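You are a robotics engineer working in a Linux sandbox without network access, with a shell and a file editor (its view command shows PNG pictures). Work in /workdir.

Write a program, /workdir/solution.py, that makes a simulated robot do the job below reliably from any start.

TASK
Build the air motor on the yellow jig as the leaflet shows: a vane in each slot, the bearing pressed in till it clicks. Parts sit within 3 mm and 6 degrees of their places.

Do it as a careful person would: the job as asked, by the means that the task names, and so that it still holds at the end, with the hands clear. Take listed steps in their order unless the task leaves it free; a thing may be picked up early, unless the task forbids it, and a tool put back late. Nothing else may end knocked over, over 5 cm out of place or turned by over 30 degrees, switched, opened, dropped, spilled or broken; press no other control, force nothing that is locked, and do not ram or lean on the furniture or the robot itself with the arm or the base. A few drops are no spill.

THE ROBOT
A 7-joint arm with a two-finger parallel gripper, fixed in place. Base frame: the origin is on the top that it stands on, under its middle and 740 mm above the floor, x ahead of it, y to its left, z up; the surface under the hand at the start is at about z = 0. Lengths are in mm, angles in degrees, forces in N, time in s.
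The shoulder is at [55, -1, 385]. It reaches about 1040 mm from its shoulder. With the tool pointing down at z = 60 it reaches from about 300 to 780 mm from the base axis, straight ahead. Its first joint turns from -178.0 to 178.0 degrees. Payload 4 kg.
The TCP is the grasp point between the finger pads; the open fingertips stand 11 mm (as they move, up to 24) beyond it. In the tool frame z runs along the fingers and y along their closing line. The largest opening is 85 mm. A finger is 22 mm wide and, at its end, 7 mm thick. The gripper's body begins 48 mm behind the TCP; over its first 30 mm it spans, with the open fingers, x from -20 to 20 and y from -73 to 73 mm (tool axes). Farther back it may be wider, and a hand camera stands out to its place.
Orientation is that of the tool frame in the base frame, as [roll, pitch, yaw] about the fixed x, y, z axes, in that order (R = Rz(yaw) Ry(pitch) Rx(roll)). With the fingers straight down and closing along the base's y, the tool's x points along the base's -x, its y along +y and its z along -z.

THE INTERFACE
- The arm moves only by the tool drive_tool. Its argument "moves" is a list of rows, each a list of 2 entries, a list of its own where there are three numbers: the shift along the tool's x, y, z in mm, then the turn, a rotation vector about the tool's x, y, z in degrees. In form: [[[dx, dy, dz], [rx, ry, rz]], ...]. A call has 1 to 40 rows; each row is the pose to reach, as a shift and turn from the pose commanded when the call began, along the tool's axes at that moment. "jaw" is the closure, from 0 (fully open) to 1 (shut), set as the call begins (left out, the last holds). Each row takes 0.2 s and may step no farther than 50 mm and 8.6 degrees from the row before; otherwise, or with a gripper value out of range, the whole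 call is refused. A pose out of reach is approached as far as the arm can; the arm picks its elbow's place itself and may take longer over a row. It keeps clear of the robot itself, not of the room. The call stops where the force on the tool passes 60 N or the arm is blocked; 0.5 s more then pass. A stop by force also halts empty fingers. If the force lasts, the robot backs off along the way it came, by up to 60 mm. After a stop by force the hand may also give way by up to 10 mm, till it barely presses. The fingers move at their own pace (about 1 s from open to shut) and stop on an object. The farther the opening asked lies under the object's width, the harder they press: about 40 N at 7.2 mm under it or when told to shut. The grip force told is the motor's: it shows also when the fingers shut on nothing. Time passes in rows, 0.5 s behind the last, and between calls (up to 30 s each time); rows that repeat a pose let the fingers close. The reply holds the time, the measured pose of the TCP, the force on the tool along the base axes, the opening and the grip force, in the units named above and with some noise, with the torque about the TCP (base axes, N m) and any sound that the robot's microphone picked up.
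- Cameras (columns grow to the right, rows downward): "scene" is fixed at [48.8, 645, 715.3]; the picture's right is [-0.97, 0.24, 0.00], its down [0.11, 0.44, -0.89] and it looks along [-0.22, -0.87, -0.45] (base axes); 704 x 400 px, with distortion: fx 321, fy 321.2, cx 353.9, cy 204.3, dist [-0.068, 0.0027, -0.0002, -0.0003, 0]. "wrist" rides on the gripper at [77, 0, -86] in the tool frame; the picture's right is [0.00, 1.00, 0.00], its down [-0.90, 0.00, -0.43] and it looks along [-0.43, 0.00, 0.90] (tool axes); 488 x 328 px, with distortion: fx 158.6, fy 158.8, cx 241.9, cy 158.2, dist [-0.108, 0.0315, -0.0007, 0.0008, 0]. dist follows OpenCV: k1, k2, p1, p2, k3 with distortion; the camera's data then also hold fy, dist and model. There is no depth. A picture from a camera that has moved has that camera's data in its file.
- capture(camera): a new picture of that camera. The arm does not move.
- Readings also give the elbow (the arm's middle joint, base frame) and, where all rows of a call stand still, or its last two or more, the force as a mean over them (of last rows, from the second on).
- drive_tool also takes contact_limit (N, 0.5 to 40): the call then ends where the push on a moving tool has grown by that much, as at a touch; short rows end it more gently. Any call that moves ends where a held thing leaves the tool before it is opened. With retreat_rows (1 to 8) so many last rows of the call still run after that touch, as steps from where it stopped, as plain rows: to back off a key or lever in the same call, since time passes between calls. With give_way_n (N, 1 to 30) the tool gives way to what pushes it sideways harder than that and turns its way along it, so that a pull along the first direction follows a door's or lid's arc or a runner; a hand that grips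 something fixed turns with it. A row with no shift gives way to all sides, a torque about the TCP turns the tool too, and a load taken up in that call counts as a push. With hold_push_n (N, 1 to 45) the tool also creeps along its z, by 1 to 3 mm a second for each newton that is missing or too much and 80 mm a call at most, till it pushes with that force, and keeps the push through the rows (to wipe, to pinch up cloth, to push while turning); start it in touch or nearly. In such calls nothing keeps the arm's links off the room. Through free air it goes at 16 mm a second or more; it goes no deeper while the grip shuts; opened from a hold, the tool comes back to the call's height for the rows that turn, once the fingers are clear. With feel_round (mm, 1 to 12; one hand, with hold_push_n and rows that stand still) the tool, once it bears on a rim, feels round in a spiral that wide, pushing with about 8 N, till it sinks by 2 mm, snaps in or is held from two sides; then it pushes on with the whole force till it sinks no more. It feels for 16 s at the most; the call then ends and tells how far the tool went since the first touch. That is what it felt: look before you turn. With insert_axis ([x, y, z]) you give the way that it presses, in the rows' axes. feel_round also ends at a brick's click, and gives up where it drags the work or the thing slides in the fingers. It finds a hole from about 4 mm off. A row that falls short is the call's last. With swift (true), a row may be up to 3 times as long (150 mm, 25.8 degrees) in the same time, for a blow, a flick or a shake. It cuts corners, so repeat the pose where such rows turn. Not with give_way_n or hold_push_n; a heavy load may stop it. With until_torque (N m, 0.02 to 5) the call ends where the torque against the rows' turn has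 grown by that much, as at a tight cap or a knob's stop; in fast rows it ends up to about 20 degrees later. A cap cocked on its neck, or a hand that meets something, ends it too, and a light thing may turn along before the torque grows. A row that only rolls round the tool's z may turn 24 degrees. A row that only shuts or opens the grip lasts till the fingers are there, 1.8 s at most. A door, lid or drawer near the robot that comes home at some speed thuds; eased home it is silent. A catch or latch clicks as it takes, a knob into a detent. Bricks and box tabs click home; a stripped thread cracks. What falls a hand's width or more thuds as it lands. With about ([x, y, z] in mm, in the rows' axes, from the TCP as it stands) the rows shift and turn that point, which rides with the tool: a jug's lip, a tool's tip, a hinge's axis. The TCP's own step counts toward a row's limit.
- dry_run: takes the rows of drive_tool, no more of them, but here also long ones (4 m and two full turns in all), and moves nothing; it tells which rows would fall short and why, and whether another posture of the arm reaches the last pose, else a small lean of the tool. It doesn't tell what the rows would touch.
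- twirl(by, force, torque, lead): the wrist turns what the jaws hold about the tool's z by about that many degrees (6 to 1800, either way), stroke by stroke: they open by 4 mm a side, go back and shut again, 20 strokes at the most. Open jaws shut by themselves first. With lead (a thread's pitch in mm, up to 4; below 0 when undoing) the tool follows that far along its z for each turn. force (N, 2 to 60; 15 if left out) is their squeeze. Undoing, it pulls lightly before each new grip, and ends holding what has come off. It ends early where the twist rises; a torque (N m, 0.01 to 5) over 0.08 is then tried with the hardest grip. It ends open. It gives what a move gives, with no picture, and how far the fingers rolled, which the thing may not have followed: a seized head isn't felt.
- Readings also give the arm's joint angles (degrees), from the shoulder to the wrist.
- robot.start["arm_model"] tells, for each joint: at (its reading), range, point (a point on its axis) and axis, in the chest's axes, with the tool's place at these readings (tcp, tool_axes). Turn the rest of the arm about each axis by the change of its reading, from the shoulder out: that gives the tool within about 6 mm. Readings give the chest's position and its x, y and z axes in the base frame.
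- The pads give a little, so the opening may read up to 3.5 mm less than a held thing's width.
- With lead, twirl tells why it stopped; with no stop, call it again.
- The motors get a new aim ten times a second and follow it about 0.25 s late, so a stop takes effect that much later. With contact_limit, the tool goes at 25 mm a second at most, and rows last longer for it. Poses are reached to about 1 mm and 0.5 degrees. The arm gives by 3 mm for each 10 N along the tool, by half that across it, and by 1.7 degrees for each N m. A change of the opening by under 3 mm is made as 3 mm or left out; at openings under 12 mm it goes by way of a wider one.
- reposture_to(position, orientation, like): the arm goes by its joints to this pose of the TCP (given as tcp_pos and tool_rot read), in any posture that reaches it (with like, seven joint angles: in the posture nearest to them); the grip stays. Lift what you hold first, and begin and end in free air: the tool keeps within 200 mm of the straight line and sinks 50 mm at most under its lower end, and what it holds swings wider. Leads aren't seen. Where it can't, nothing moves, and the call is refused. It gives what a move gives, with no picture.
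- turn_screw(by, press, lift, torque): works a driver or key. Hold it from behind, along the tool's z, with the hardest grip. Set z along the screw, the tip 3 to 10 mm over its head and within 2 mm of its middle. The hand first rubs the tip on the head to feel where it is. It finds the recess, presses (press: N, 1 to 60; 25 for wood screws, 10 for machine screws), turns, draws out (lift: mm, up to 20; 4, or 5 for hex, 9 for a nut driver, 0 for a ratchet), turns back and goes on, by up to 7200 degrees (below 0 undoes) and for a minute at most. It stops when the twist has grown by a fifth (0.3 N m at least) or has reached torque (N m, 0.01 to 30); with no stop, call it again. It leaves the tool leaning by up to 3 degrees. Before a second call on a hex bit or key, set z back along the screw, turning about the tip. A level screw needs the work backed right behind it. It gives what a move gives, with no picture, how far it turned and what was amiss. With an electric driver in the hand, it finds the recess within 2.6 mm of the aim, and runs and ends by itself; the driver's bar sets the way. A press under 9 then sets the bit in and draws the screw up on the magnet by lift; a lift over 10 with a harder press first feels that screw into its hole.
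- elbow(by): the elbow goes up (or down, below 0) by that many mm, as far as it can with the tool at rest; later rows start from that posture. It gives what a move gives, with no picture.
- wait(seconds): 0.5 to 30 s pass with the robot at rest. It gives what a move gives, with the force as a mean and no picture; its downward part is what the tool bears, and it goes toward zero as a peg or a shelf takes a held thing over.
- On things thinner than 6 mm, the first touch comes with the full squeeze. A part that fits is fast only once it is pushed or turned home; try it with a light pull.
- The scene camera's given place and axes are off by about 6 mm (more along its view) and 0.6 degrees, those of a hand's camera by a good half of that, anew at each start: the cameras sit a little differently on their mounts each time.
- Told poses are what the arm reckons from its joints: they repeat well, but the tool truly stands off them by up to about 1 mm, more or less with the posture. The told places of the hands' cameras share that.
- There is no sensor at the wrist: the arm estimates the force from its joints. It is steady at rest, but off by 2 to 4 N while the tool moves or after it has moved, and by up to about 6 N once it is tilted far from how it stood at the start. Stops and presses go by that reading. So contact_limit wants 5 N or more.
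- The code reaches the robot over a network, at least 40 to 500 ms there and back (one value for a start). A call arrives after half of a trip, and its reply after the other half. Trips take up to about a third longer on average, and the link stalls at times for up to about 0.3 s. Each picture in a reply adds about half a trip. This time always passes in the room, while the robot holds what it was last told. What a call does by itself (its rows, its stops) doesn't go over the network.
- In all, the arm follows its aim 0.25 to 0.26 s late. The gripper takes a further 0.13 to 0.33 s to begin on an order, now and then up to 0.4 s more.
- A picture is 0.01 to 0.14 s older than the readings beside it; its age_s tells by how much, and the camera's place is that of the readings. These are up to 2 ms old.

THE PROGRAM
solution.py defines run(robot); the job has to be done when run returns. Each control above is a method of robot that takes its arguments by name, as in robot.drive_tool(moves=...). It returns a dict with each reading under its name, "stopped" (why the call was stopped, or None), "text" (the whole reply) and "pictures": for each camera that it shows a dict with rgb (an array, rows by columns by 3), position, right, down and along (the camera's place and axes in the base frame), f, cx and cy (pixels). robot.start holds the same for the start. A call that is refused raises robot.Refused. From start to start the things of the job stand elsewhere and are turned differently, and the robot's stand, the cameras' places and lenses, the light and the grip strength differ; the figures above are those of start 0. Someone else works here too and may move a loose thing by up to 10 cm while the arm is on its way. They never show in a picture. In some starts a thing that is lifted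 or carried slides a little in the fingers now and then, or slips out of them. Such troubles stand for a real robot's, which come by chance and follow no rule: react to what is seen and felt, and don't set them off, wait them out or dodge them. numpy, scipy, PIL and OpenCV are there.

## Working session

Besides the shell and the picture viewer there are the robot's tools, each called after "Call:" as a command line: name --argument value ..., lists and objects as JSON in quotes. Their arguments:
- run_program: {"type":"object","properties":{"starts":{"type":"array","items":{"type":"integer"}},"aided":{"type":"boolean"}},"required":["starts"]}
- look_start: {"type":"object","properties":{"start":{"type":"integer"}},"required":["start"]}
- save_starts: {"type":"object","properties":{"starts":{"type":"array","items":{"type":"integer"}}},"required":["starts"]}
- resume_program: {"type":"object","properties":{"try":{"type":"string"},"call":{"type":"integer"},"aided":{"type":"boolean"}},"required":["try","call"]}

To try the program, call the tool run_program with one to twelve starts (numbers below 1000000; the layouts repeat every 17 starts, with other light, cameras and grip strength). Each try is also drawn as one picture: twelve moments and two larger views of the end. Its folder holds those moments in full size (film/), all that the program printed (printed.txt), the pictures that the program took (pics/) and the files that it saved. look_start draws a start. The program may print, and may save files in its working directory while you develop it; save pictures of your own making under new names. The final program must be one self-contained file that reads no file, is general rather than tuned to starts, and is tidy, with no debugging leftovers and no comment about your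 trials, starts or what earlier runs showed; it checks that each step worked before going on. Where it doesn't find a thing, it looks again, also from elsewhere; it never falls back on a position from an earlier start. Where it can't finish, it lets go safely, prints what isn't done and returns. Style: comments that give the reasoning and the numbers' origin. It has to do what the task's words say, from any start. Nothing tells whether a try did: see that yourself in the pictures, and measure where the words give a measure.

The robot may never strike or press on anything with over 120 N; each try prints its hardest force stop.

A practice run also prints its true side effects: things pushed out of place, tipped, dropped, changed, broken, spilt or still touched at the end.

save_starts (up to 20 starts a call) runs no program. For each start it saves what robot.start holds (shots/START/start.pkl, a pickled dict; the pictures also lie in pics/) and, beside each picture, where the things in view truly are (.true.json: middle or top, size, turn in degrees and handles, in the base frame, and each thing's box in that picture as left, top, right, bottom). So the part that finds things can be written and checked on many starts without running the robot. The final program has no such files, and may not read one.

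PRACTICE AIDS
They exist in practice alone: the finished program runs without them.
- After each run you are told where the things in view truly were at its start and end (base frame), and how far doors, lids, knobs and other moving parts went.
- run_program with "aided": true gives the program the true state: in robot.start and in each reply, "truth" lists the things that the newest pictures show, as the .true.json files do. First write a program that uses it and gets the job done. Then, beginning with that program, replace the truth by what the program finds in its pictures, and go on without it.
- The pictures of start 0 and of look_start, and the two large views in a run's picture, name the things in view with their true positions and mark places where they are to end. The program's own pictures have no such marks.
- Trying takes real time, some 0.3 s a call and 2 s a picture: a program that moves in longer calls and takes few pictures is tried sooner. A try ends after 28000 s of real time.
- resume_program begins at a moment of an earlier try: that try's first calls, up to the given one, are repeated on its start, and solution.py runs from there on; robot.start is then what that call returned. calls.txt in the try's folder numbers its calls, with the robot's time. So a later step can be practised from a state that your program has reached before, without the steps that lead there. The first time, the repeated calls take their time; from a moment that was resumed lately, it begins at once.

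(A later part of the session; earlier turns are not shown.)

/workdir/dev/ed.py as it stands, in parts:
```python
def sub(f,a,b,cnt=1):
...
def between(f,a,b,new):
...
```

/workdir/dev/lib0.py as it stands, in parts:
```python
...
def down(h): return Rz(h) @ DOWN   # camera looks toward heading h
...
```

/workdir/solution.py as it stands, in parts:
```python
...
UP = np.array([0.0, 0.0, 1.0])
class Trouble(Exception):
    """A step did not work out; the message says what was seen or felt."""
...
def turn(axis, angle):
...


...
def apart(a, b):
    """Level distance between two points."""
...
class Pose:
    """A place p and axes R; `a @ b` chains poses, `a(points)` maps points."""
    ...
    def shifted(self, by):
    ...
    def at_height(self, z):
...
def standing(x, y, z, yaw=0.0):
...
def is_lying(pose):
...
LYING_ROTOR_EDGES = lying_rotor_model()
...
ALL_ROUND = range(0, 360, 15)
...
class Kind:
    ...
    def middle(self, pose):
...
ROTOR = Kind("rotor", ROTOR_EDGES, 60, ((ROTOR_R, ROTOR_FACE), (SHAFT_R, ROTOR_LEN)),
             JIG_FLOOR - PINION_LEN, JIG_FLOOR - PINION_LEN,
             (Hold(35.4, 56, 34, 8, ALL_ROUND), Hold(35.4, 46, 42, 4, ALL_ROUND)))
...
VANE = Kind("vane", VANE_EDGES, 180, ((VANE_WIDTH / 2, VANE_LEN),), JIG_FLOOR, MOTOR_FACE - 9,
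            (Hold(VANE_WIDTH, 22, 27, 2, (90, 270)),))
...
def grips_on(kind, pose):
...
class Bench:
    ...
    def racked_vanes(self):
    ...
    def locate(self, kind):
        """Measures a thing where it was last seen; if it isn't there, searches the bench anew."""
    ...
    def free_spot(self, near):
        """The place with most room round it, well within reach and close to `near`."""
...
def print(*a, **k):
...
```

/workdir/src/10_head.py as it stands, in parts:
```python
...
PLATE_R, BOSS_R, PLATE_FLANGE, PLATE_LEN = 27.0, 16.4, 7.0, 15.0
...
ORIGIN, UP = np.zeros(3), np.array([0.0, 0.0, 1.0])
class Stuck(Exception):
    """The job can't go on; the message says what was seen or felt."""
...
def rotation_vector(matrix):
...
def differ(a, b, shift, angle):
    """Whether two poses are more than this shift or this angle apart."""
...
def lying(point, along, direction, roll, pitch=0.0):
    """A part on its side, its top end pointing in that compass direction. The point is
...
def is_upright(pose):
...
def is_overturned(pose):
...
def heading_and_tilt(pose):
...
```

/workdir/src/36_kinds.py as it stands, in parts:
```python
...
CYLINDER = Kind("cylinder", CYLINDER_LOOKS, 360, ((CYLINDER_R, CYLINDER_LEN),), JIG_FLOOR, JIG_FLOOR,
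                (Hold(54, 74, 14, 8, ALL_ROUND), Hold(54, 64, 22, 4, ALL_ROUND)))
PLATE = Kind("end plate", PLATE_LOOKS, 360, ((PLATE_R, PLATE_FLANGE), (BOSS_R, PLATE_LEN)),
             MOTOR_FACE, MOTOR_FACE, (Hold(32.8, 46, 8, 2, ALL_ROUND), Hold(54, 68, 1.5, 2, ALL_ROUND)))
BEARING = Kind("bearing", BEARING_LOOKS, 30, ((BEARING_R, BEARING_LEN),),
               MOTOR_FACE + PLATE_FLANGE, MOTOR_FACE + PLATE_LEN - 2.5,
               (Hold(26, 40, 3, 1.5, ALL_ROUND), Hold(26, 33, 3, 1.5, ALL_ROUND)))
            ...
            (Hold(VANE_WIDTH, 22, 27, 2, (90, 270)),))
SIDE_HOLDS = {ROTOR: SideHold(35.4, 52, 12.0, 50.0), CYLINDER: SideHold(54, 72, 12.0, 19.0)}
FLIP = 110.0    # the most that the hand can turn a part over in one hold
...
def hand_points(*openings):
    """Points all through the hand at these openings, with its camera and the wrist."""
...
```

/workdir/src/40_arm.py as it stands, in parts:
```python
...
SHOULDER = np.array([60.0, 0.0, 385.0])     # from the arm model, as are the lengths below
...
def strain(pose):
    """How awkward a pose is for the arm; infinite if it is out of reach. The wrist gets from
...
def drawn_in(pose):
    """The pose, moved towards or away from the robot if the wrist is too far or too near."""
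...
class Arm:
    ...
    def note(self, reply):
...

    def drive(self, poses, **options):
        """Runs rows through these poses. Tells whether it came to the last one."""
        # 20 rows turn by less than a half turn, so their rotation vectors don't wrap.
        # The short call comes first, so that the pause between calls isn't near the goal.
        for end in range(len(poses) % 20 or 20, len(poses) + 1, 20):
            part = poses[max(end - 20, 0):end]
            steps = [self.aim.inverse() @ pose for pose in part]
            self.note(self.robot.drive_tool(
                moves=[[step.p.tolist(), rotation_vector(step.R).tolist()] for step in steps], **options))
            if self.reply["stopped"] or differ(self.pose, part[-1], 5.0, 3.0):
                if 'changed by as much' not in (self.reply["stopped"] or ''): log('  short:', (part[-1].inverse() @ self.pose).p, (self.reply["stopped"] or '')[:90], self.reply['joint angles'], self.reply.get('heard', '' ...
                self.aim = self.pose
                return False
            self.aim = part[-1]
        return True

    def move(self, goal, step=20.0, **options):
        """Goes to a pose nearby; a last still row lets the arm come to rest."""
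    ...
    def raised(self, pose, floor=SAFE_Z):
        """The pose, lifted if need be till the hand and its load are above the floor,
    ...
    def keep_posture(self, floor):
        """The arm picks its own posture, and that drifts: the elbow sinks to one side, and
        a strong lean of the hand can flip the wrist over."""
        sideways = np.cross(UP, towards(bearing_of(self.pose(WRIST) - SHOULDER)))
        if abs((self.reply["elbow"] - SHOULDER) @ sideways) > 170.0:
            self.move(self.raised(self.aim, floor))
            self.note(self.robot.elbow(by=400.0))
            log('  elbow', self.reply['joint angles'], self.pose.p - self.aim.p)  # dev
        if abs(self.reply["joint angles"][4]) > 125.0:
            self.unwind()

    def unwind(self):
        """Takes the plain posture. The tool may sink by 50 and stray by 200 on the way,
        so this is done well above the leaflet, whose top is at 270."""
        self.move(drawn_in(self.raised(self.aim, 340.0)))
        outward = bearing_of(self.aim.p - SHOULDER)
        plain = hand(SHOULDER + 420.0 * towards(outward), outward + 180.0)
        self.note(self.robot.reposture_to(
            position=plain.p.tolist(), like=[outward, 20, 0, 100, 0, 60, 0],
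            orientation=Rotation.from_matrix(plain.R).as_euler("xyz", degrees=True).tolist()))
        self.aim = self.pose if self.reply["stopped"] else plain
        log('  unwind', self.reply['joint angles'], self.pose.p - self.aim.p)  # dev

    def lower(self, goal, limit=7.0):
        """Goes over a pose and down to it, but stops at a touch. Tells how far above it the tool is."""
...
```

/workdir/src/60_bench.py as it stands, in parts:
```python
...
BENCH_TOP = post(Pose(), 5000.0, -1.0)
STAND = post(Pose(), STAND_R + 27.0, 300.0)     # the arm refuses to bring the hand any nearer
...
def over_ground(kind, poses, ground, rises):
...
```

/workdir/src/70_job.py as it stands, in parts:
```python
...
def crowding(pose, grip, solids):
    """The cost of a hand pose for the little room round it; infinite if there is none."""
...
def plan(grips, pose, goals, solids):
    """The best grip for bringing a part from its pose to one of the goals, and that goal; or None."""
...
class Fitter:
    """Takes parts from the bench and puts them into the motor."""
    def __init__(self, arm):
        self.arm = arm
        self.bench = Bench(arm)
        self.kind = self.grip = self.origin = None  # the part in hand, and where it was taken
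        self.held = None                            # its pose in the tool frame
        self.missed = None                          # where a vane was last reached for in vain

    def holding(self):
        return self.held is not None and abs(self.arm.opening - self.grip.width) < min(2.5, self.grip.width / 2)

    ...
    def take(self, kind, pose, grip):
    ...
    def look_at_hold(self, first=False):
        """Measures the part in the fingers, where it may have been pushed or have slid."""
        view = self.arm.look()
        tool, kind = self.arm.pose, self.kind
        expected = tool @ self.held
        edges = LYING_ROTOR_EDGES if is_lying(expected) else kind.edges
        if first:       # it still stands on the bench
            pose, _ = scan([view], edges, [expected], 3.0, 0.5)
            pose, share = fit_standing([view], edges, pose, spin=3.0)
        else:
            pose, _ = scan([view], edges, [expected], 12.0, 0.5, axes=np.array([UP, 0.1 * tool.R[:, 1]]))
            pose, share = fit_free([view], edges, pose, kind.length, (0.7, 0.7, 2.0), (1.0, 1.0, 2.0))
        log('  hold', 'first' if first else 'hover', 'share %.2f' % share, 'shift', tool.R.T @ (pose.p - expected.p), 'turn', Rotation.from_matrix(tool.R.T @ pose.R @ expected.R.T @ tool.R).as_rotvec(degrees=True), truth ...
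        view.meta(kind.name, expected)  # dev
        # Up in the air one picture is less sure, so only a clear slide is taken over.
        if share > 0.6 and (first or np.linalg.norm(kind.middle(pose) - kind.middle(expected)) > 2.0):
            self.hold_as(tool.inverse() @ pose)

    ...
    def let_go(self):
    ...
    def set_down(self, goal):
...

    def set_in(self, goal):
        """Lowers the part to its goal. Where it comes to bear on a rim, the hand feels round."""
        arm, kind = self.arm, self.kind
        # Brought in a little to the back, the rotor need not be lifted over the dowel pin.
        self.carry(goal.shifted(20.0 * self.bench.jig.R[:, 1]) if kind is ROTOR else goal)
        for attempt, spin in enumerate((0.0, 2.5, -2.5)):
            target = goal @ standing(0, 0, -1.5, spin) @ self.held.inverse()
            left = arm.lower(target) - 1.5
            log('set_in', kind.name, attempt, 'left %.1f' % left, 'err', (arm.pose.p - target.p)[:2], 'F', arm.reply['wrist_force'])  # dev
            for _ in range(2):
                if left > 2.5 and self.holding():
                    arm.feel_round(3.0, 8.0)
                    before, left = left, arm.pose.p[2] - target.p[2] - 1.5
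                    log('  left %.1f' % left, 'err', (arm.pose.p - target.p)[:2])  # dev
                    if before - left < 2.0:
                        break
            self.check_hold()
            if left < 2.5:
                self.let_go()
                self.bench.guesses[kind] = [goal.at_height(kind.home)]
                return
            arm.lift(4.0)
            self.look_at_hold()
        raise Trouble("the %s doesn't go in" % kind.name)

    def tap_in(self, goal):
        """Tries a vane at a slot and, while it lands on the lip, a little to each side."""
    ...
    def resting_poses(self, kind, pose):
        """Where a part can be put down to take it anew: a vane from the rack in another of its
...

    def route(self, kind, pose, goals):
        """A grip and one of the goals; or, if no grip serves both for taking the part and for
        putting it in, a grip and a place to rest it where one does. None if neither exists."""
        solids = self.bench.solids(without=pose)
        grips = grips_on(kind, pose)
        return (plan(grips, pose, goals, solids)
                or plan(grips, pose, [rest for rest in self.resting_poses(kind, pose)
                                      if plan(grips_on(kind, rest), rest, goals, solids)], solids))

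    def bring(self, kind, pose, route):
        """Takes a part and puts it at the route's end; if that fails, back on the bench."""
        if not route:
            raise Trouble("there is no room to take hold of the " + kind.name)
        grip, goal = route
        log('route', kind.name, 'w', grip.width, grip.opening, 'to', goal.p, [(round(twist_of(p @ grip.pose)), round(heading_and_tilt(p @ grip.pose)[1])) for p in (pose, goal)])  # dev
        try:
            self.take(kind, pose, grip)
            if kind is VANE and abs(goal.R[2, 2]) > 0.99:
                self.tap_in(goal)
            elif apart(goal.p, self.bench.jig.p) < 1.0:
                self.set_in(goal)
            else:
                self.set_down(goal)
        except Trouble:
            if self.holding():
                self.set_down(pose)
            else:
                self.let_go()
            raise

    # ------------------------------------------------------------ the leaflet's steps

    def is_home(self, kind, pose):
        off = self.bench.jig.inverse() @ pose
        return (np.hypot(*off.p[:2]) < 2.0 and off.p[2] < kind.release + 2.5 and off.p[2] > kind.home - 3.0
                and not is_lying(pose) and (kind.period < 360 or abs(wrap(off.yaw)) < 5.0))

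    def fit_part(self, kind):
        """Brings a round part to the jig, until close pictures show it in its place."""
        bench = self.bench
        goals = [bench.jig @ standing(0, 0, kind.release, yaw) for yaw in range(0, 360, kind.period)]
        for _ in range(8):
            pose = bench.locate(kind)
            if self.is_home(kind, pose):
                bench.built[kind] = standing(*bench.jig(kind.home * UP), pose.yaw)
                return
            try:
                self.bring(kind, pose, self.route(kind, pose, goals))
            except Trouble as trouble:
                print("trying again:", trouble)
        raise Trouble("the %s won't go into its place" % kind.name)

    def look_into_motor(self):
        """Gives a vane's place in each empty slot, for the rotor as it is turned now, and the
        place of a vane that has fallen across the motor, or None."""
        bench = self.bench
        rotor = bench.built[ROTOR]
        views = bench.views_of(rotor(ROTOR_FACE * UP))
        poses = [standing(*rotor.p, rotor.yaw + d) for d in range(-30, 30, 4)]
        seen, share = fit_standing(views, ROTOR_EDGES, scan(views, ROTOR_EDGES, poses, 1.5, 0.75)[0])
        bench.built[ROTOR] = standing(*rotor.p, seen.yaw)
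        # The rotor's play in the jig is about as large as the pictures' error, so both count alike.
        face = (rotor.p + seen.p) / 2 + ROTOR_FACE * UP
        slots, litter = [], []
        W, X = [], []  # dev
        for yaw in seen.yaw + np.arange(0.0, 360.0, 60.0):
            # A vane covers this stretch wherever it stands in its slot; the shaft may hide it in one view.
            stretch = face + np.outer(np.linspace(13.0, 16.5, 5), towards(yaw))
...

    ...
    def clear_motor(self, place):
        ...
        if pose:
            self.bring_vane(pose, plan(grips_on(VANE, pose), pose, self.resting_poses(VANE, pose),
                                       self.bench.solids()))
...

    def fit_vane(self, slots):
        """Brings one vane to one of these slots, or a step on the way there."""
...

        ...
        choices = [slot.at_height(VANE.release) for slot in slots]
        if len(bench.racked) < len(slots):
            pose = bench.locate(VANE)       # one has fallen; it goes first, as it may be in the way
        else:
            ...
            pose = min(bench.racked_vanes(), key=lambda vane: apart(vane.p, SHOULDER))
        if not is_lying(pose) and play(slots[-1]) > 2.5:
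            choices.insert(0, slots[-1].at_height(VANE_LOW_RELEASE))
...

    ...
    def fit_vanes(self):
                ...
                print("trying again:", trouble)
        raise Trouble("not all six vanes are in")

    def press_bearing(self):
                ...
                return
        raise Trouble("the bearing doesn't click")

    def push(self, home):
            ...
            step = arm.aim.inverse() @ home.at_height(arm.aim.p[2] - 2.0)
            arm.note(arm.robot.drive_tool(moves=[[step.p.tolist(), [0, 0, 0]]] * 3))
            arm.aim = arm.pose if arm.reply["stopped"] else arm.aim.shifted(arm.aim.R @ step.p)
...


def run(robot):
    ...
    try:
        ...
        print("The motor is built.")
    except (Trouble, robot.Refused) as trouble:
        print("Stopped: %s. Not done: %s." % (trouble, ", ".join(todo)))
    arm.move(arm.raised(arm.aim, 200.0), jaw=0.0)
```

```bash
cd /workdir && cat src/30_jig.py; cat dev/hook.py dev/mk.sh dev/final.sh dev/ed.py dev/sum.py dev/radii.py dev/e13.py dev/e10.py
```

```text
# ---------------------------------------------------------------- the jig

def jig_model():
    """The jig's edges, at the places where close pictures from all sides put them."""
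    def beside_cup(points, across, eye):
        seen = turned_away(points, across, eye)
        for z in (20.0, 33.0, JIG_RIM_TOP):
            sight = points + (eye - points) * (z - points[:, 2:]) / (eye[2] - points[:, 2:])
            seen &= np.hypot(sight[:, 0], sight[:, 1]) > JIG_RIM_R + 3
        return seen

    def against_bench(points, across, eye):
        behind = points + (points - eye) * (points[:, 2:] - JIG_BASE_TOP) / (eye[2] - points[:, 2:])
        return turned_away(points, across, eye) & (np.abs(behind[:, :2]) > np.add(JIG_HALF, 3)).any(1)

    a, b = JIG_HALF
    z = JIG_BASE_TOP - 2.0      # the paint ends under a 2 mm bevel
    model = []
    for channel in ("yellow", "r"):
        for s in (-1, 1):
            model.append(line((s * a, -0.9 * b, z), (s * a, 0.9 * b, z), (s, 0, 0), 12, channel, -1, beside_cup))
            model.append(line((-0.9 * a, s * b, z), (0.9 * a, s * b, z), (0, s, 0), 18, channel, -1, beside_cup))
    return model + [ring(32.9, JIG_RIM_TOP, "r", -1, against_bench),
                    ring(27.6, JIG_RIM_TOP - 1.3, "yellow", 1, facing),
                    ring(26.7, JIG_FLOOR + 1.2, "b", -1, turned_away),
                    ring(6.8, JIG_FLOOR - 0.3, "b", 1)]


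JIG = jig_model()


def blobs(mask, least):
    """The pixels (column, row) of each connected patch with at least so many of them."""
    labels, count = ndimage.label(mask, np.ones((3, 3)))
    patches = [np.argwhere(labels[box] == k + 1)[:, ::-1] + [box[1].start, box[0].start]
               for k, box in enumerate(ndimage.find_objects(labels, count))]
    return [patch for patch in patches if len(patch) >= least]


def spot_jig(view):
    """The jig's rough pose (its yaw only up to a half turn) and how well it shows.
    The leaflet's drawings of it lose, as they are darker than the paper around them."""
    best = None, 0.0
    yellow = (view.channels["yellow"] > 0.4 * view.channels["r"]) & (view.channels["r"] > 90)
    for patch in blobs(yellow & (view.clear > 0), 60):
        points = view.on_level(patch, 20.0)
        middle = points.mean(0)
        if not 40 < np.ptp(points[:, :2], axis=0).max() < 260 or apart(middle, (0, 0)) > 900:
            continue
        poses = [standing(middle[0], middle[1], 0.0, yaw) for yaw in range(0, 180, 10)]
        pose, _ = scan([view], JIG, poses, 30.0, 5.0, span=2.0)
        poses = [standing(*pose.p, pose.yaw + d) for d in (-6, -3, 0, 3, 6)]
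        best = max(best, scan([view], JIG, poses, 6.0, 1.5, span=1.5), key=lambda found: found[1])
    return best


def calibrate(views, jig):
    """Solves for the jig's pose and the camera mount's error together, from views that
    look at the jig from several sides. Gives both and the share of edge points that fit."""
    def pose_of(x):
        return standing(jig.p[0] + x[6], jig.p[1] + x[7], 0.0, jig.yaw + x[8])

    # Until the mount is known, each view needs its own fit to pick the right edges.
    poses = []
    for view in views:
        rough = [standing(jig.p[0], jig.p[1], z, jig.yaw) for z in (-8, -4, 0, 4, 8)]
        poses.append(fit_standing([view], JIG, scan([view], JIG, rough, 18.0, 1.5, 1.5)[0], rise=8.0)[0])
    x = np.r_[views[0].mount, 0.0, 0.0, 0.0]
    for width in (2.0, 1.5, 1.2):
        found = [find_edges(view, JIG, pose, width) for view, pose in zip(views, poses)]

        def misses(y):
            pose = pose_of(y)
            return np.concatenate([((view.project(pose(points), y[:6]) - pixels) * normals).sum(1)
                                   for view, (points, pixels, normals, _) in zip(views, found)])
        for _ in range(2):
            x = solve(misses, x, np.zeros(9), (6, 6, 6, 0.4, 0.4, 0.4, 30, 30, 10))
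        for view in views:
            view.set_mount(x[:6])
        poses = [pose_of(x)] * len(views)
    return pose_of(x), x[:6], float((np.abs(misses(x)) < 0.7).sum() / sum(f[3] for f in found))


def label_to_front(views, jig):
    """Settles the jig's half turn by its white label, which lies on the pin's side."""
    label = np.array([[x, y, JIG_BASE_TOP] for x in range(-18, 19, 3) for y in (-39.0, -36.5)])
    whiteness = []
    for half_turn in (0.0, 180.0):
        pose = standing(*jig.p, jig.yaw + half_turn)
        values = np.ravel([view.values("b", pose(label)) for view in views])
        # The cup hides the label in some views, so only the brighter values count.
        whiteness.append(np.nanpercentile(values, 80))
    return standing(*jig.p, jig.yaw + 180.0 * int(whiteness[1] > whiteness[0]))


# ---- dev hooks
import pickle as _pk, time as _time, sys as _sys
np.set_printoptions(suppress=True, linewidth=200, precision=1)
_N = [0]; _LOG = []
def log(*a):
    with open('log.txt', 'a') as f: print('[%d]' % _N[0], *a, file=f)
_print = print
def print(*a, **k):
    if 'file' in k or not str(a[0]).startswith('trying again'): _print(*a, **k)
    if 'file' not in k: log('PRINT', *a)
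_NAMES = {'rotor': 'slotted rotor', 'cylinder': 'motor cylinder', 'end plate': 'end plate', 'bearing': 'rotor bearing', 'vane': 'fibre vane'}
def truth(view, kind, pose):
    T = [t for t in view.truth or [] if t['name'] == _NAMES[kind.name]]
    if not T: return ''
    c = pose(kind.length / 2 * UP)
    t = min(T, key=lambda t: np.linalg.norm(c - t['centre']))
    return '| true-est %s yaw %.0f tilt %s' % (t['centre'] - c, wrap(t['yaw'] - pose.yaw, kind.period), t['tilt'])
def _look(self, name=None):
    o = self.robot.capture(camera="wrist")
    picture = o["pictures"]["wrist"]
    _N[0] += 1
    if name is None:
        f = _sys._getframe(1); names = []
        while f is not None and f.f_code.co_name != 'run' and len(names) < 2:
            if not f.f_code.co_name.startswith('<'): names.append(f.f_code.co_name)
            f = f.f_back
        name = '%03d_' % _N[0] + '-'.join(names)
    o['arm'] = {k: v for k, v in self.reply.items() if k != 'pictures'}; o['mount'] = self.mount
    _pk.dump(o, open(f'snap_{name}.pkl', 'wb'))
    v = View(picture, self.pose.p, self.opening, self.mount); v.name = name; v.truth = o.get('truth')
    def meta(kind, pose):
        o['meta'] = (kind, pose.p, pose.R); _pk.dump(o, open(f'snap_{name}.pkl', 'wb'))
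    v.meta = meta
    return v
Arm.look = _look
_note = Arm.note
def _note2(self, reply):
    _note(self, reply)
    if reply.get('heard'): log('  HEARD', reply['heard'], 't', reply['clock'])
Arm.note = _note2
def st(a, tag=''):
    r = a.reply
    log(tag, 'p', a.pose.p, 'err', a.pose.p - a.aim.p, 'F', r.get('mean force', r['wrist_force']), 'w', r['gripper_width'], r['grasp_force'], 't', r['clock'], (r['stopped'] or '')[:60])
def vanes_in(views, J):
    C = J.inverse(); T = {tuple(t['centre']): t for v in views for t in v.truth or [] if t['name'] == 'fibre vane'}
    R = [t['centre'] for v in views for t in v.truth or [] if t['name'] == 'slotted rotor']
    if not R: return ''
    return '| V ' + ' '.join('%d:%.1f' % (bearing_of(C(c)) % 360, apart(c, R[0])) + ('' if abs(c[2] - 61) < 1 else '@%.0f' % c[2]) for c in sorted(T, key=lambda c: bearing_of(C(c)) % 360) if apart(c, J.p) < 40)
#!/bin/bash
# usage: mk.sh [experiment file]  -> solution.py with dev hooks
cd /workdir; cat src/[1-8]*.py dev/hook.py $1 > solution.py; python3 -m py_compile solution.py && echo built
#!/bin/bash
# final build: no dev lines, no hook
cd /workdir; cat src/[1-8]*.py | grep -v '# dev$' > solution.py; python3 -m py_compile solution.py && echo built final; grep -n 'log(\|truth\|# dev' solution.py
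def sub(f,a,b,cnt=1):
    f='/workdir/'+f; s=open(f).read(); assert a in s,(f,a); open(f,'w').write(s.replace(a,b,cnt))
def between(f,a,b,new):
    f='/workdir/'+f; s=open(f).read(); i=s.index(a); j=s.index(b,i) if b else len(s); open(f,'w').write(s[:i]+new+s[j:])
import sys,glob,re
for d in sorted(glob.glob(f'runs/{sys.argv[1]}_*')):
    o=[]
    for l in open(d+'/log.txt'):
        n=l[1:l.index(']')]
        if 'PRINT' in l: o.append(n+':'+l.split('PRINT')[1].strip().replace('trying again: ','!').replace('the ','')[:34])
        elif 'DROP' in l: o.append('DROP'+l.split('at')[1].strip())
        elif 'left the tool' in l: o.append('SLIP')
        elif 'measure vane' in l:
            m=re.search(r'\[([^\]]*)\] \S+ share (\S+) (tilt \d+ roll \d+)?',l.split('measure vane')[1]); t=re.search(r'true-est \[([^\]]*)\]',l)
            o.append('V(z%.0f %s %s e%s)'%(float(m[1].split()[2]),m[2],(m[3] or '').replace('tilt ','t').replace(' roll ','r'),'%.0f'%sum(float(x)**2 for x in t[1].split())**.5 if t else '?'))
        elif 'route vane' in l: o.append('w'+l.split(' w ')[1].split('.')[0]+'>'+l.split('to [')[1].split(']')[0].split()[2].split('.')[0])
        elif '] tap (' in l and float(re.search(r'left (\S+)',l)[1])>5: o.append('x')
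        elif 'survey {' in l: o.append('S')
    s=re.sub(r'(( \S+)\2{2,})',lambda m:m[2]+'*%d'%(len(m[1])//len(m[2])),' '+' '.join(o))
    print(d[5:],s[:int(sys.argv[2]) if len(sys.argv)>2 else 900])
import sys,glob,re
for d in sorted(sum((glob.glob(f'runs/{r}_*') for r in sys.argv[1:]),[])):
    L=open(d+'/log.txt').read().split('\n'); V={}
    for l in L:
        if '] motor' in l and '| V' in l:
            for a,r in re.findall(r'(\d+):([\d.]+(?:@\d+)?)',l.split('| V')[1]): V[round(int(a)/60)%6]=r
    taps=[l for l in L if '] tap (' in l]
    print(d[5:],'wide',V.get(1),V.get(2),'mid',V.get(0),V.get(3),'narrow',V.get(4),V.get(5),'| taps',len(taps),'missed',sum(float(re.search(r'left (\S+)',l)[1])>5 for l in taps), 'left',[re.search(r'left (\S+)',l)[1] for l in taps if 'z 47' in l])
import random
def run(robot):
    a = Arm(robot); F = Fitter(a); B = F.bench; rng = random.Random(int(B.jig.p[0] * 1000))
    edges = [B.jig([x, s * 50, 0]) for x in (-50, 55) for s in (-1, 1)] + [B.jig([s * 78, 0, 0]) for s in (-1, 1)]
    R = B.locate('rack'); edges += [R([x, s * 32, 0]) for x in (-80, 0) for s in (-1, 1)]
    edges = [e for e in edges if 380 < apart(e, SHOULDER) < 600]; rng.shuffle(edges); used = []
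    for kind in (ROTOR, CYLINDER, PLATE, BEARING):
        try:
            pose = B.locate(kind)
            spot = next((e for e in edges if all(apart(e, u) > 90 for u in used)), None) if rng.random() < 0.5 else None
            edge = spot is not None
            if not edge: spot = B.free_spot(B.jig([rng.uniform(-150, 150), rng.uniform(-200, 100), 0]))
            used.append(spot)
            tilt = 0 if edge and rng.random() < .6 else rng.choice([80, 90, 90, 95])
            goals = []
            for yaw in range(0, 360, 30):
              for spin in range(0, 360, 90):
                g = standing(0, 0, 0, yaw) @ Pose(R=turn('y', tilt)) @ standing(0, 0, 0, spin); g = g.shifted(spot - kind.middle(g))
                goals.append(g.shifted((((52 if edge else 12) - kind.hull(g)[:, 2].min())) * UP))
            rng.shuffle(goals)
            grip, goal = plan(grips_on(kind, pose), pose, goals[:16], B.solids(without=pose))
            F.take(kind, pose, grip); F.carry(goal); a.lower(goal @ F.held.inverse()); F.let_go(); B.guesses[kind] = [standing(*spot)]
            log('DROPPED', kind.name, edge, tilt)
        except (Trouble, TypeError) as t:
            log('lost', kind.name, t); F.grip and F.let_go()
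    V = [look_down_on(a, B.jig([x, y, 0.0]), 280.0) for x, y in SURVEYS[0]]
    for kind in (ROTOR, CYLINDER, PLATE, BEARING):
        T = [t for v in V for t in v.truth or [] if t['name'] == _NAMES[kind.name]]
        if T:
            W = B.views_of(np.array(T[0]['centre']) + [rng.uniform(-5, 5), rng.uniform(-5, 5), 5], 3)
            log('CASE', kind.name, np.round(B.jig.inverse()(T[0]['centre'])), T[0]['tilt'], len(W))
# drops vanes on purpose at random points of the way, to practise picking them up
import random
_carry = Fitter.carry
def _carry2(self, goal):
    a = self.arm
    if not hasattr(self, 'rng'): self.rng = random.Random(int(self.bench.jig.p[0] * 1000)); self.drops = 0
    if self.kind is VANE and self.grip.width < 5 and self.grip.opening == 14.0 and self.drops < 4 and self.rng.random() < 0.7:
        self.drops += 1
        up = a.raised(a.aim); over = a.raised(goal @ self.held.inverse()); R = [up] + rows(up, over, 5.0)
        s = min(max(self.rng.uniform(-0.1, 1.1), 0), 1); p = R[int(s * (len(R) - 1))]
        a.travel(drawn_in(p).shifted([self.rng.uniform(-4, 4), self.rng.uniform(-4, 4), 0])); log('DROP at %.2f' % s); a.jaws(14); self.held = None
        raise Trouble('dropped on purpose')
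    _carry(self, goal)
Fitter.carry = _carry2
```

```bash
cd /workdir && cat > /tmp/p1.py <<'EOF'
exec(open('dev/ed.py').read())
J='src/70_job.py'; A='src/40_arm.py'
# ---- refusals become Trouble
sub(A,'''    def drive(self, poses, **options):''','''    def order(self, control, **arguments):
        try:
            self.note(control(**arguments))
        except self.robot.Refused as refusal:
            raise Trouble("the robot refused: %s" % refusal) from None

    def drive(self, poses, **options):''')
sub(A,'''            self.note(self.robot.drive_tool(
                moves=[[step.p.tolist(), rotation_vector(step.R).tolist()] for step in steps], **options))
''','''            self.order(self.robot.drive_tool, **options,
                       moves=[[step.p.tolist(), rotation_vector(step.R).tolist()] for step in steps])
''')
sub(A,"self.note(self.robot.elbow(by=400.0))","self.order(self.robot.elbow, by=400.0)")
sub(A,'''        self.note(self.robot.reposture_to(
            position=plain.p.tolist(), like=[outward, 20, 0, 100, 0, 60, 0],
            orientation=Rotation.from_matrix(plain.R).as_euler("xyz", degrees=True).tolist()))
''','''        self.order(self.robot.reposture_to, position=plain.p.tolist(), like=[outward, 20, 0, 100, 0, 60, 0],
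                   orientation=Rotation.from_matrix(plain.R).as_euler("xyz", degrees=True).tolist())
''')
sub(J,"arm.note(arm.robot.drive_tool(moves=[[step.p.tolist(), [0, 0, 0]]] * 3))","arm.order(arm.robot.drive_tool, moves=[[step.p.tolist(), [0, 0, 0]]] * 3)")
# ---- job
sub(J,'''        self.missed = None                          # where a vane was last reached for in vain
''','''        self.missed = None                          # where a vane was last reached for in vain
        self.failures = []                          # the tool's poses in which a grip has failed
        self.lost = 0                               # fallen vanes that are left till the last
''')
sub(J,"edges = LYING_ROTOR_EDGES if is_lying(expected) else kind.edges","edges = kind.looks[0 if expected.R[2, 2] > 0.5 else -1].edges")
sub(J,'''    def set_in(self, goal):''','''    def back_out(self):
        """After a failure, the part goes back to where it was, or else straight down. One that
        has slipped out near the jig may be stuck in the motor, where no survey would show it."""
        arm, bench, kind = self.arm, self.bench, self.kind
        if self.holding():
            with suppress(Trouble):
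                return self.set_down(self.origin)
        if self.holding():
            arm.lower(arm.aim.shifted(-arm.aim(arm.load)[:, 2].min() * UP))
        elif kind is not VANE and apart(arm.pose.p, bench.jig.p) < 80.0:
            bench.guesses[kind] = [bench.jig.at_height(kind.home + rise) for rise in (0.0, 24.0)] + [self.origin]
        self.let_go()

    def set_in(self, goal):''')
between(J,'''    def route(self, kind, pose, goals):''','''    def bring(self, kind, pose, route):''','''    def righted_poses(self, kind, pose):
        """Where to stand up a part that has tumbled. An overturned plate can't be turned all
        the way, but let go on its rim at 70 degrees from flat it falls the rest."""
        poses = [standing(*ORIGIN, yaw) for yaw in ALL_ROUND]
        if is_overturned(pose):
            poses = [swing @ Pose(R=turn("y", 180.0 - FLIP)) @ spin for swing in poses[::2] for spin in poses]
        return over_ground(kind, poses, self.bench.free_spot(kind.middle(pose)), [0.0])

    def grips(self, kind, pose):
        """The grips on a part; those that are like one that has failed cost more."""
        return [grip._replace(cost=grip.cost + 8.0 * sum(not differ(pose @ grip.pose, tool, 12.0, 25.0)
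                                                         for tool in self.failures))
                for grip in grips_on(kind, pose)]

    def route(self, kind, pose, goals):
        """A grip and one of the goals; or, if no grip serves both for taking the part and for
        putting it in, a grip and a place to rest it where one does. None if neither exists."""
        solids = self.bench.solids(without=pose)
        grips = self.grips(kind, pose)
        return (plan(grips, pose, goals, solids)
                or plan(grips, pose, [rest for rest in self.resting_poses(kind, pose)
                                      if plan(grips_on(kind, rest), rest, goals, solids)], solids))

''')
between(J,'''        try:
            self.take(kind, pose, grip)''','''    # ------------------------------------------------------------ the leaflet''','''        try:
            self.take(kind, pose, grip)
        except Trouble:
            self.failures.append(pose @ grip.pose)
            self.let_go()
            raise
        try:
            if kind is VANE and abs(goal.R[2, 2]) > 0.99:
                self.tap_in(goal)
            elif apart(goal.p, self.bench.jig.p) < 1.0:
                self.set_in(goal)
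            else:
                self.set_down(goal)
        except Trouble:
            self.back_out()
            raise

''')
sub(J,"and not is_lying(pose) and (kind.period","and is_upright(pose) and (kind.period")
between(J,'''        for _ in range(8):
            pose = bench.locate(kind)''','''    def look_into_motor''','''        for _ in range(14):
            try:
                pose = bench.locate(kind)
                if self.is_home(kind, pose):
                    bench.built[kind] = standing(*bench.jig(kind.home * UP), pose.yaw)
                    return
                # A tumbled part is first stood up and measured anew; but not the rotor,
                # which would have to balance on its pinion.
                direct = is_upright(pose) or kind is ROTOR
                self.bring(kind, pose, self.route(kind, pose, goals if direct else self.righted_poses(kind, pose)))
            except Trouble as trouble:
                print("trying again:", trouble)
        raise Stuck("the %s won't go into its place" % kind.name)

''')
sub(J,'''plan(grips_on(VANE, pose), pose, self.resting_poses(VANE, pose),''','''plan(self.grips(VANE, pose), pose, self.resting_poses(VANE, pose),''')
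sub(J,'''    def fit_vane(self, slots):''','''    def next_vane(self, needed):
        """A vane that has fallen goes first, as it may be in the way. If it isn't to be found,
        it is looked for again when the rack is empty."""
        bench = self.bench
        if len(bench.racked) + self.lost < needed or not bench.racked:
            try:
                return bench.locate(VANE)
            except Stuck:
                if not bench.racked:
                    raise
                self.lost += 1
                bench.locate("rack")
        # The roomy slots come first and get the nearest vanes: only an upright hand can nip them.
        return min(bench.racked_vanes(), key=lambda vane: apart(vane.p, SHOULDER))

    def fit_vane(self, slots):''')
between(J,'''        if len(bench.racked) < len(slots):
            pose = bench.locate(VANE) ''','''        if not is_lying(pose) and play''','''        pose = self.next_vane(len(slots))
''')
sub(J,'raise Trouble("not all six vanes are in")','raise Stuck("not all six vanes are in")')
sub(J,'raise Trouble("the bearing doesn\'t click")','raise Stuck("the bearing doesn\'t click")')
sub(J,'''    except (Trouble, robot.Refused) as trouble:
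        print("Stopped: %s. Not done: %s." % (trouble, ", ".join(todo)))
    arm.move(arm.raised(arm.aim, 200.0), jaw=0.0)''','''    except Stuck as stuck:
        print("Stopped: %s. Not done: %s." % (stuck, ", ".join(todo)))
    with suppress(Trouble):
        arm.move(drawn_in(arm.raised(arm.aim, 200.0)), jaw=0.0)''')
EOF
python3 /tmp/p1.py && dev/mk.sh && python3 -m pyflakes solution.py 2>/dev/null | head; grep -n "edges" src/70_job.py; cat dev/dv.py | head -60
```

```text
built
84:        edges = kind.looks[0 if expected.R[2, 2] > 0.5 else -1].edges
86:            pose, _ = scan([view], edges, [expected], 3.0, 0.5)
87:            pose, share = fit_standing([view], edges, pose, spin=3.0)
89:            pose, _ = scan([view], edges, [expected], 12.0, 0.5, axes=np.array([UP, 0.1 * tool.R[:, 1]]))
90:            pose, share = fit_free([view], edges, pose, kind.length, (0.7, 0.7, 2.0), (1.0, 1.0, 2.0))
import glob,pickle,json,time,sys,os
exec(''.join(open(f).read() for f in sorted(glob.glob('/workdir/src/[1-8]*.py'))))
np.set_printoptions(suppress=True,linewidth=200)
def old(d,n,mount=np.zeros(6)):
    o=pickle.load(open(f'{d}/snap_{n}.pkl','rb')); return View(o['pictures']['wrist'],o['arm']['tcp_pos'],o['arm']['gripper_width'],mount)
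def startview(s):
    o=pickle.load(open(f'shots/{s}/start.pkl','rb')); return View(o['pictures']['wrist'],o['tcp_pos'],o['gripper_width'],np.zeros(6))
def show(ims,cols,name='dev/m.png'):
    L=[np.clip(i,0,255).astype(np.uint8) for i in ims]
    H=max(i.shape[0] for i in L); W=max(i.shape[1] for i in L)
    L=[np.pad(i,((0,H-i.shape[0]),(0,W-i.shape[1]),(0,0))) for i in L]
    while len(L)%cols: L.append(np.zeros_like(L[0]))
    cv2.imwrite(name,np.vstack([np.hstack(L[i:i+cols]) for i in range(0,len(L),cols)])[:,:,::-1])
def crop(v,c,half,sc,marks=(),text='',gamma=1.):
    c=np.int32(np.round(c)); M=np.array([[sc,0,sc*(half-c[0])],[0,sc,sc*(half-c[1])]],float)
    im=cv2.warpAffine(v.rgb,M,(int(2*half*sc),)*2,flags=cv2.INTER_CUBIC); im=(255*(im.clip(0,255)/255)**gamma).astype(np.uint8)
    for uv in marks:
        for q in uv: cv2.circle(im,tuple(np.int32(np.round((q-c+half)*sc*16))),12,(0,255,0),-1,cv2.LINE_AA,4)
    cv2.putText(im,str(text),(4,16),0,.5,(255,255,0),1,cv2.LINE_AA); return im
def marks(v,model,pose):
    out=[]
    for e in model:
        p,n,s=edge_in_view(v,e,pose); out.append(p[s])
    return out
def ortho(v,pose,half,res):
    g=np.arange(-half,half+1e-6,res); X,Y=np.meshgrid(g,-g)
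    uv=v.project(pose(np.stack([X,Y,0*X],-1))).astype(np.float32); return cv2.remap(v.rgb,uv[...,0],uv[...,1],cv2.INTER_CUBIC)
def snapview(f,mount=None):
    o=pickle.load(open(f,'rb')); v=View(o['pictures']['wrist'],o['arm']['tcp_pos'],o['arm']['gripper_width'],o['mount'] if mount is None else mount); v.truth=o.get('truth') or []; v.name=os.path.basename(f)[5:-4]; v.arm=o['arm']; return v
class Data:
    def __init__(s,n):
        s.n=n; s.d=[d for d in glob.glob(f'runs/01[123]_start{n}')][0]
        p,y,s.mount=pickle.load(open(s.d+'/jig.pkl','rb')); s.jig=standing(*p,y)
        s.survey=[snapview(f) for f in sorted(glob.glob(s.d+'/snap_*survey.pkl'))]
        s.T={}; s.vanes={}
        for v in s.survey:
            for t in v.truth:
                if t['name']=='fibre vane': s.vanes[tuple(t['centre'])]=t
                else: s.T[t['name']]=t
    def close(s,k): return [snapview(f) for f in sorted(glob.glob(s.d+f'/snap_{k}[0-9].pkl'))]
    def calib(s): return [snapview(f,s.mount) for f in sorted(glob.glob(s.d+'/snap_*measure_jig.pkl'))]
NAME=dict(R='slotted rotor',C='motor cylinder',E='end plate',B='rotor bearing',V='vane rack',K='rotor block',L='leaflet')

def log(*a): print(*a)
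def truth(*a): return ''
import re
def run_jig(d):
    l=[l for l in open(d+'/log.txt') if '] jig ' in l][0]; m=re.search(r'jig \[([^\]]*)\] (\S+)',l)
    J=standing(*map(float,m[1].split()),float(m[2]))
    for f in sorted(glob.glob(d+'/snap_*survey.pkl'))[:8]:
        for t in pickle.load(open(f,'rb')).get('truth') or []:
            if t['name']=='leaflet': return J if J.inverse()(t['centre'])[1]>0 else standing(*J.p,J.yaw+180)
def groups(d,tag):
    F=sorted(glob.glob(d+'/snap_*.pkl')); G=[]; ends={int(l[1:l.index(']')]) for l in open(d+'/log.txt') if '] '+tag in l}
    cur=[]
    for f in F:
        n=int(f.split('snap_')[1][:3]) if f.split('snap_')[1][:3].isdigit() else -1
        cur=cur+[f] if ('survey' if tag=='survey' else 'views_of-measure') in f else []
        if n in ends and cur: G.append(cur if tag=='survey' else cur[-3:]); cur=[]
    return G
```

```bash
cd /workdir && cat > dev/t35.py <<'EOF'
exec(open('dev/dv.py').read())
class B:
    def free_spot(s,n): return np.array([100.,-450,0])
F=Fitter.__new__(Fitter); F.bench=B(); F.failures=[]
S=[BENCH_TOP,STAND]
for kind,poses in ((PLATE,[Pose([x,y,PLATE_LEN],turn('x',180)) for x,y in ((200,-400),(0,-650),(0,-300))]),(CYLINDER,[lying(np.array([200,-400,27.]),19,d,-90) for d in range(0,180,30)]),(BEARING,[Pose([200,-400,4],turn('x',20))])):
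  for p in poses:
    t=time.time(); r=plan(F.grips(kind,p),p,F.righted_poses(kind,p),S)
    print(kind.name, None if not r else (np.round(heading_and_tilt(p@r[0].pose)),np.round(heading_and_tilt(r[1]@r[0].pose)), (r[1]@r[0].pose)(hand_points(r[0].width,r[0].opening))[:,2].min().round(1)), '%.1fs'%(time.time()-t))
EOF
python3 dev/t35.py
```

```text
end plate None 0.2s
end plate None 0.1s
end plate None 0.2s
cylinder (array([-180.,  -45.]), array([60., 45.]), np.float64(3.4)) 0.0s
cylinder (array([-150.,  -45.]), array([60., 45.]), np.float64(3.4)) 0.0s
cylinder (array([-120.,  -45.]), array([60., 45.]), np.float64(3.4)) 0.0s
cylinder None 0.0s
cylinder None 0.0s
cylinder (array([-30., -45.]), array([60., 45.]), np.float64(3.4)) 0.0s
bearing (array([-256.,  -19.]), array([90.,  0.]), np.float64(3.0)) 0.2s
```

```bash
cd /workdir && sed -i 's/SideHold(54, 72, 12.0, 19.0)/SideHold(54, 72, 12.0, 25.0)/' src/36_kinds.py && cat > dev/t36.py <<'EOF'
exec(open('dev/dv.py').read())
S=[BENCH_TOP,STAND]
p=Pose([200,-400,PLATE_LEN],turn('x',180))
G=grips_on(PLATE,p)
for g in G[::4]:
    t=p@g.pose; print(np.round(heading_and_tilt(t)), round(strain(t),1), t(hand_points(g.width,g.opening))[:,2].min().round(1), crowding(t,g,S), t.p.round(1))
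poses = [standing(*ORIGIN, yaw) for yaw in ALL_ROUND]
poses = [swing @ Pose(R=turn("y", 180.0 - FLIP)) @ spin for swing in poses[::2] for spin in poses]
Q=over_ground(PLATE,poses,np.array([100,-450,0.]),[0.])
g=G[0]
for q in Q:
    t=q@g.pose
    if t.R[2,2]<-.5: print(np.round(heading_and_tilt(t)), round(strain(t),1), t(hand_points(g.width,g.opening))[:,2].min().round(1), crowding(t,g,S), t.p.round(1))
EOF
python3 dev/t36.py
```

```text
[ 0. 55.] 1.9 2.0 0.0 [ 207.2 -400.    22.6]
[60. 55.] 0.4 2.0 0.0 [ 203.6 -393.8   22.6]
[-240.   55.] inf 2.0 inf [ 196.4 -393.8   22.6]
[-180.   55.] 0.8 2.0 0.0 [ 192.8 -400.    22.6]
[-120.   55.] 2.7 2.0 0.0 [ 196.4 -406.2   22.6]
[-60.  55.] inf 2.0 0.0 [ 203.6 -406.2   22.6]
[ -5. -56.] inf -28.5 inf [  90.5 -448.1   29.1]
[  0. -55.] 1.4 -17.3 inf [  90.4 -450.    29.6]
[  5. -56.] inf -28.5 inf [  90.5 -451.9   29.1]
[ 25. -56.] inf -28.5 inf [  90.8 -453.1   29.1]
[ 30. -55.] 0.6 -17.3 inf [  91.7 -454.8   29.6]
[ 35. -56.] inf -28.5 inf [  92.7 -456.4   29.1]
[ 55. -56.] inf -28.5 inf [  93.6 -457.3   29.1]
[ 60. -55.] 2.0 -17.3 inf [  95.2 -458.3   29.6]
[ 65. -56.] inf -28.5 inf [  96.9 -459.2   29.1]
[ 85. -56.] inf -28.5 inf [  98.1 -459.5   29.1]
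[ 90. -55.] inf -17.3 inf [ 100.  -459.6   29.6]
[-265.  -56.] inf -28.5 inf [ 101.9 -459.5   29.1]
[-245.  -56.] inf -28.5 inf [ 103.1 -459.2   29.1]
[-240.  -55.] inf -17.3 inf [ 104.8 -458.3   29.6]
[-235.  -56.] inf -28.5 inf [ 106.4 -457.3   29.1]
[-215.  -56.] inf -28.5 inf [ 107.3 -456.4   29.1]
[-210.  -55.] 0.5 -17.3 inf [ 108.3 -454.8   29.6]
[-205.  -56.] inf -28.5 inf [ 109.2 -453.1   29.1]
[-185.  -56.] inf -28.5 inf [ 109.5 -451.9   29.1]
[-180.  -55.] 1.1 -17.3 inf [ 109.6 -450.    29.6]
[-175.  -56.] inf -28.5 inf [ 109.5 -448.1   29.1]
[-155.  -56.] inf -28.5 inf [ 109.2 -446.9   29.1]
[-150.  -55.] 2.0 -17.3 inf [ 108.3 -445.2   29.6]
[-145.  -56.] inf -28.5 inf [ 107.3 -443.6   29.1]
[-125.  -56.] inf -28.5 inf [ 106.4 -442.7   29.1]
[-120.  -55.] 3.2 -17.3 inf [ 104.8 -441.7   29.6]
[-115.  -56.] inf -28.5 inf [ 103.1 -440.8   29.1]
[-95. -56.] inf -28.5 inf [ 101.9 -440.5   29.1]
[-90. -55.] inf -17.3 inf [ 100.  -440.4   29.6]
[-85. -56.] inf -28.5 inf [  98.1 -440.5   29.1]
[-65. -56.] inf -28.5 inf [  96.9 -440.8   29.1]
[-60. -55.] inf -17.3 inf [  95.2 -441.7   29.6]
[-55. -56.] inf -28.5 inf [  93.6 -442.7   29.1]
[-35. -56.] inf -28.5 inf [  92.7 -443.6   29.1]
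[-30. -55.] 2.4 -17.3 inf [  91.7 -445.2   29.6]
[-25. -56.] inf -28.5 inf [  90.8 -446.9   29.1]
```

```bash
cd /workdir && cat > /tmp/p2.py <<'EOF'
exec(open('dev/ed.py').read())
J='src/70_job.py'
between(J,'''        """Where to stand up a part that has tumbled.''','''    def grips(self''','''        """Where to stand up a part that has tumbled. An overturned plate can't be turned all the
        way; let go at 70 degrees from flat, as low as the camera allows, it tips the rest."""
        poses, rise = [standing(*ORIGIN, yaw) for yaw in ALL_ROUND], 0.0
        if is_overturned(pose):
            poses = [swing @ Pose(R=turn("y", 180.0 - FLIP)) @ spin for swing in poses[::2] for spin in poses]
            rise = 22.0
        return over_ground(kind, poses, self.bench.free_spot(kind.middle(pose)), [rise])

''')
EOF
python3 /tmp/p2.py && python3 dev/t35.py && dev/mk.sh
```

```text
end plate (array([75., 55.]), array([-210.,  -55.]), np.float64(4.5)) 0.1s
end plate (array([90., 55.]), array([-210.,  -55.]), np.float64(4.7)) 0.1s
end plate (array([30., 55.]), array([-210.,  -55.]), np.float64(4.5)) 0.1s
cylinder (array([-180.,  -45.]), array([60., 45.]), np.float64(9.4)) 0.0s
cylinder (array([30., 45.]), array([-240.,  -45.]), np.float64(4.6)) 0.0s
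cylinder (array([60., 45.]), array([-240.,  -45.]), np.float64(4.6)) 0.0s
cylinder None 0.0s
cylinder None 0.0s
cylinder (array([-210.,   45.]), array([-240.,  -45.]), np.float64(4.6)) 0.0s
bearing (array([-256.,  -19.]), array([90.,  0.]), np.float64(3.0)) 0.3s
built
```

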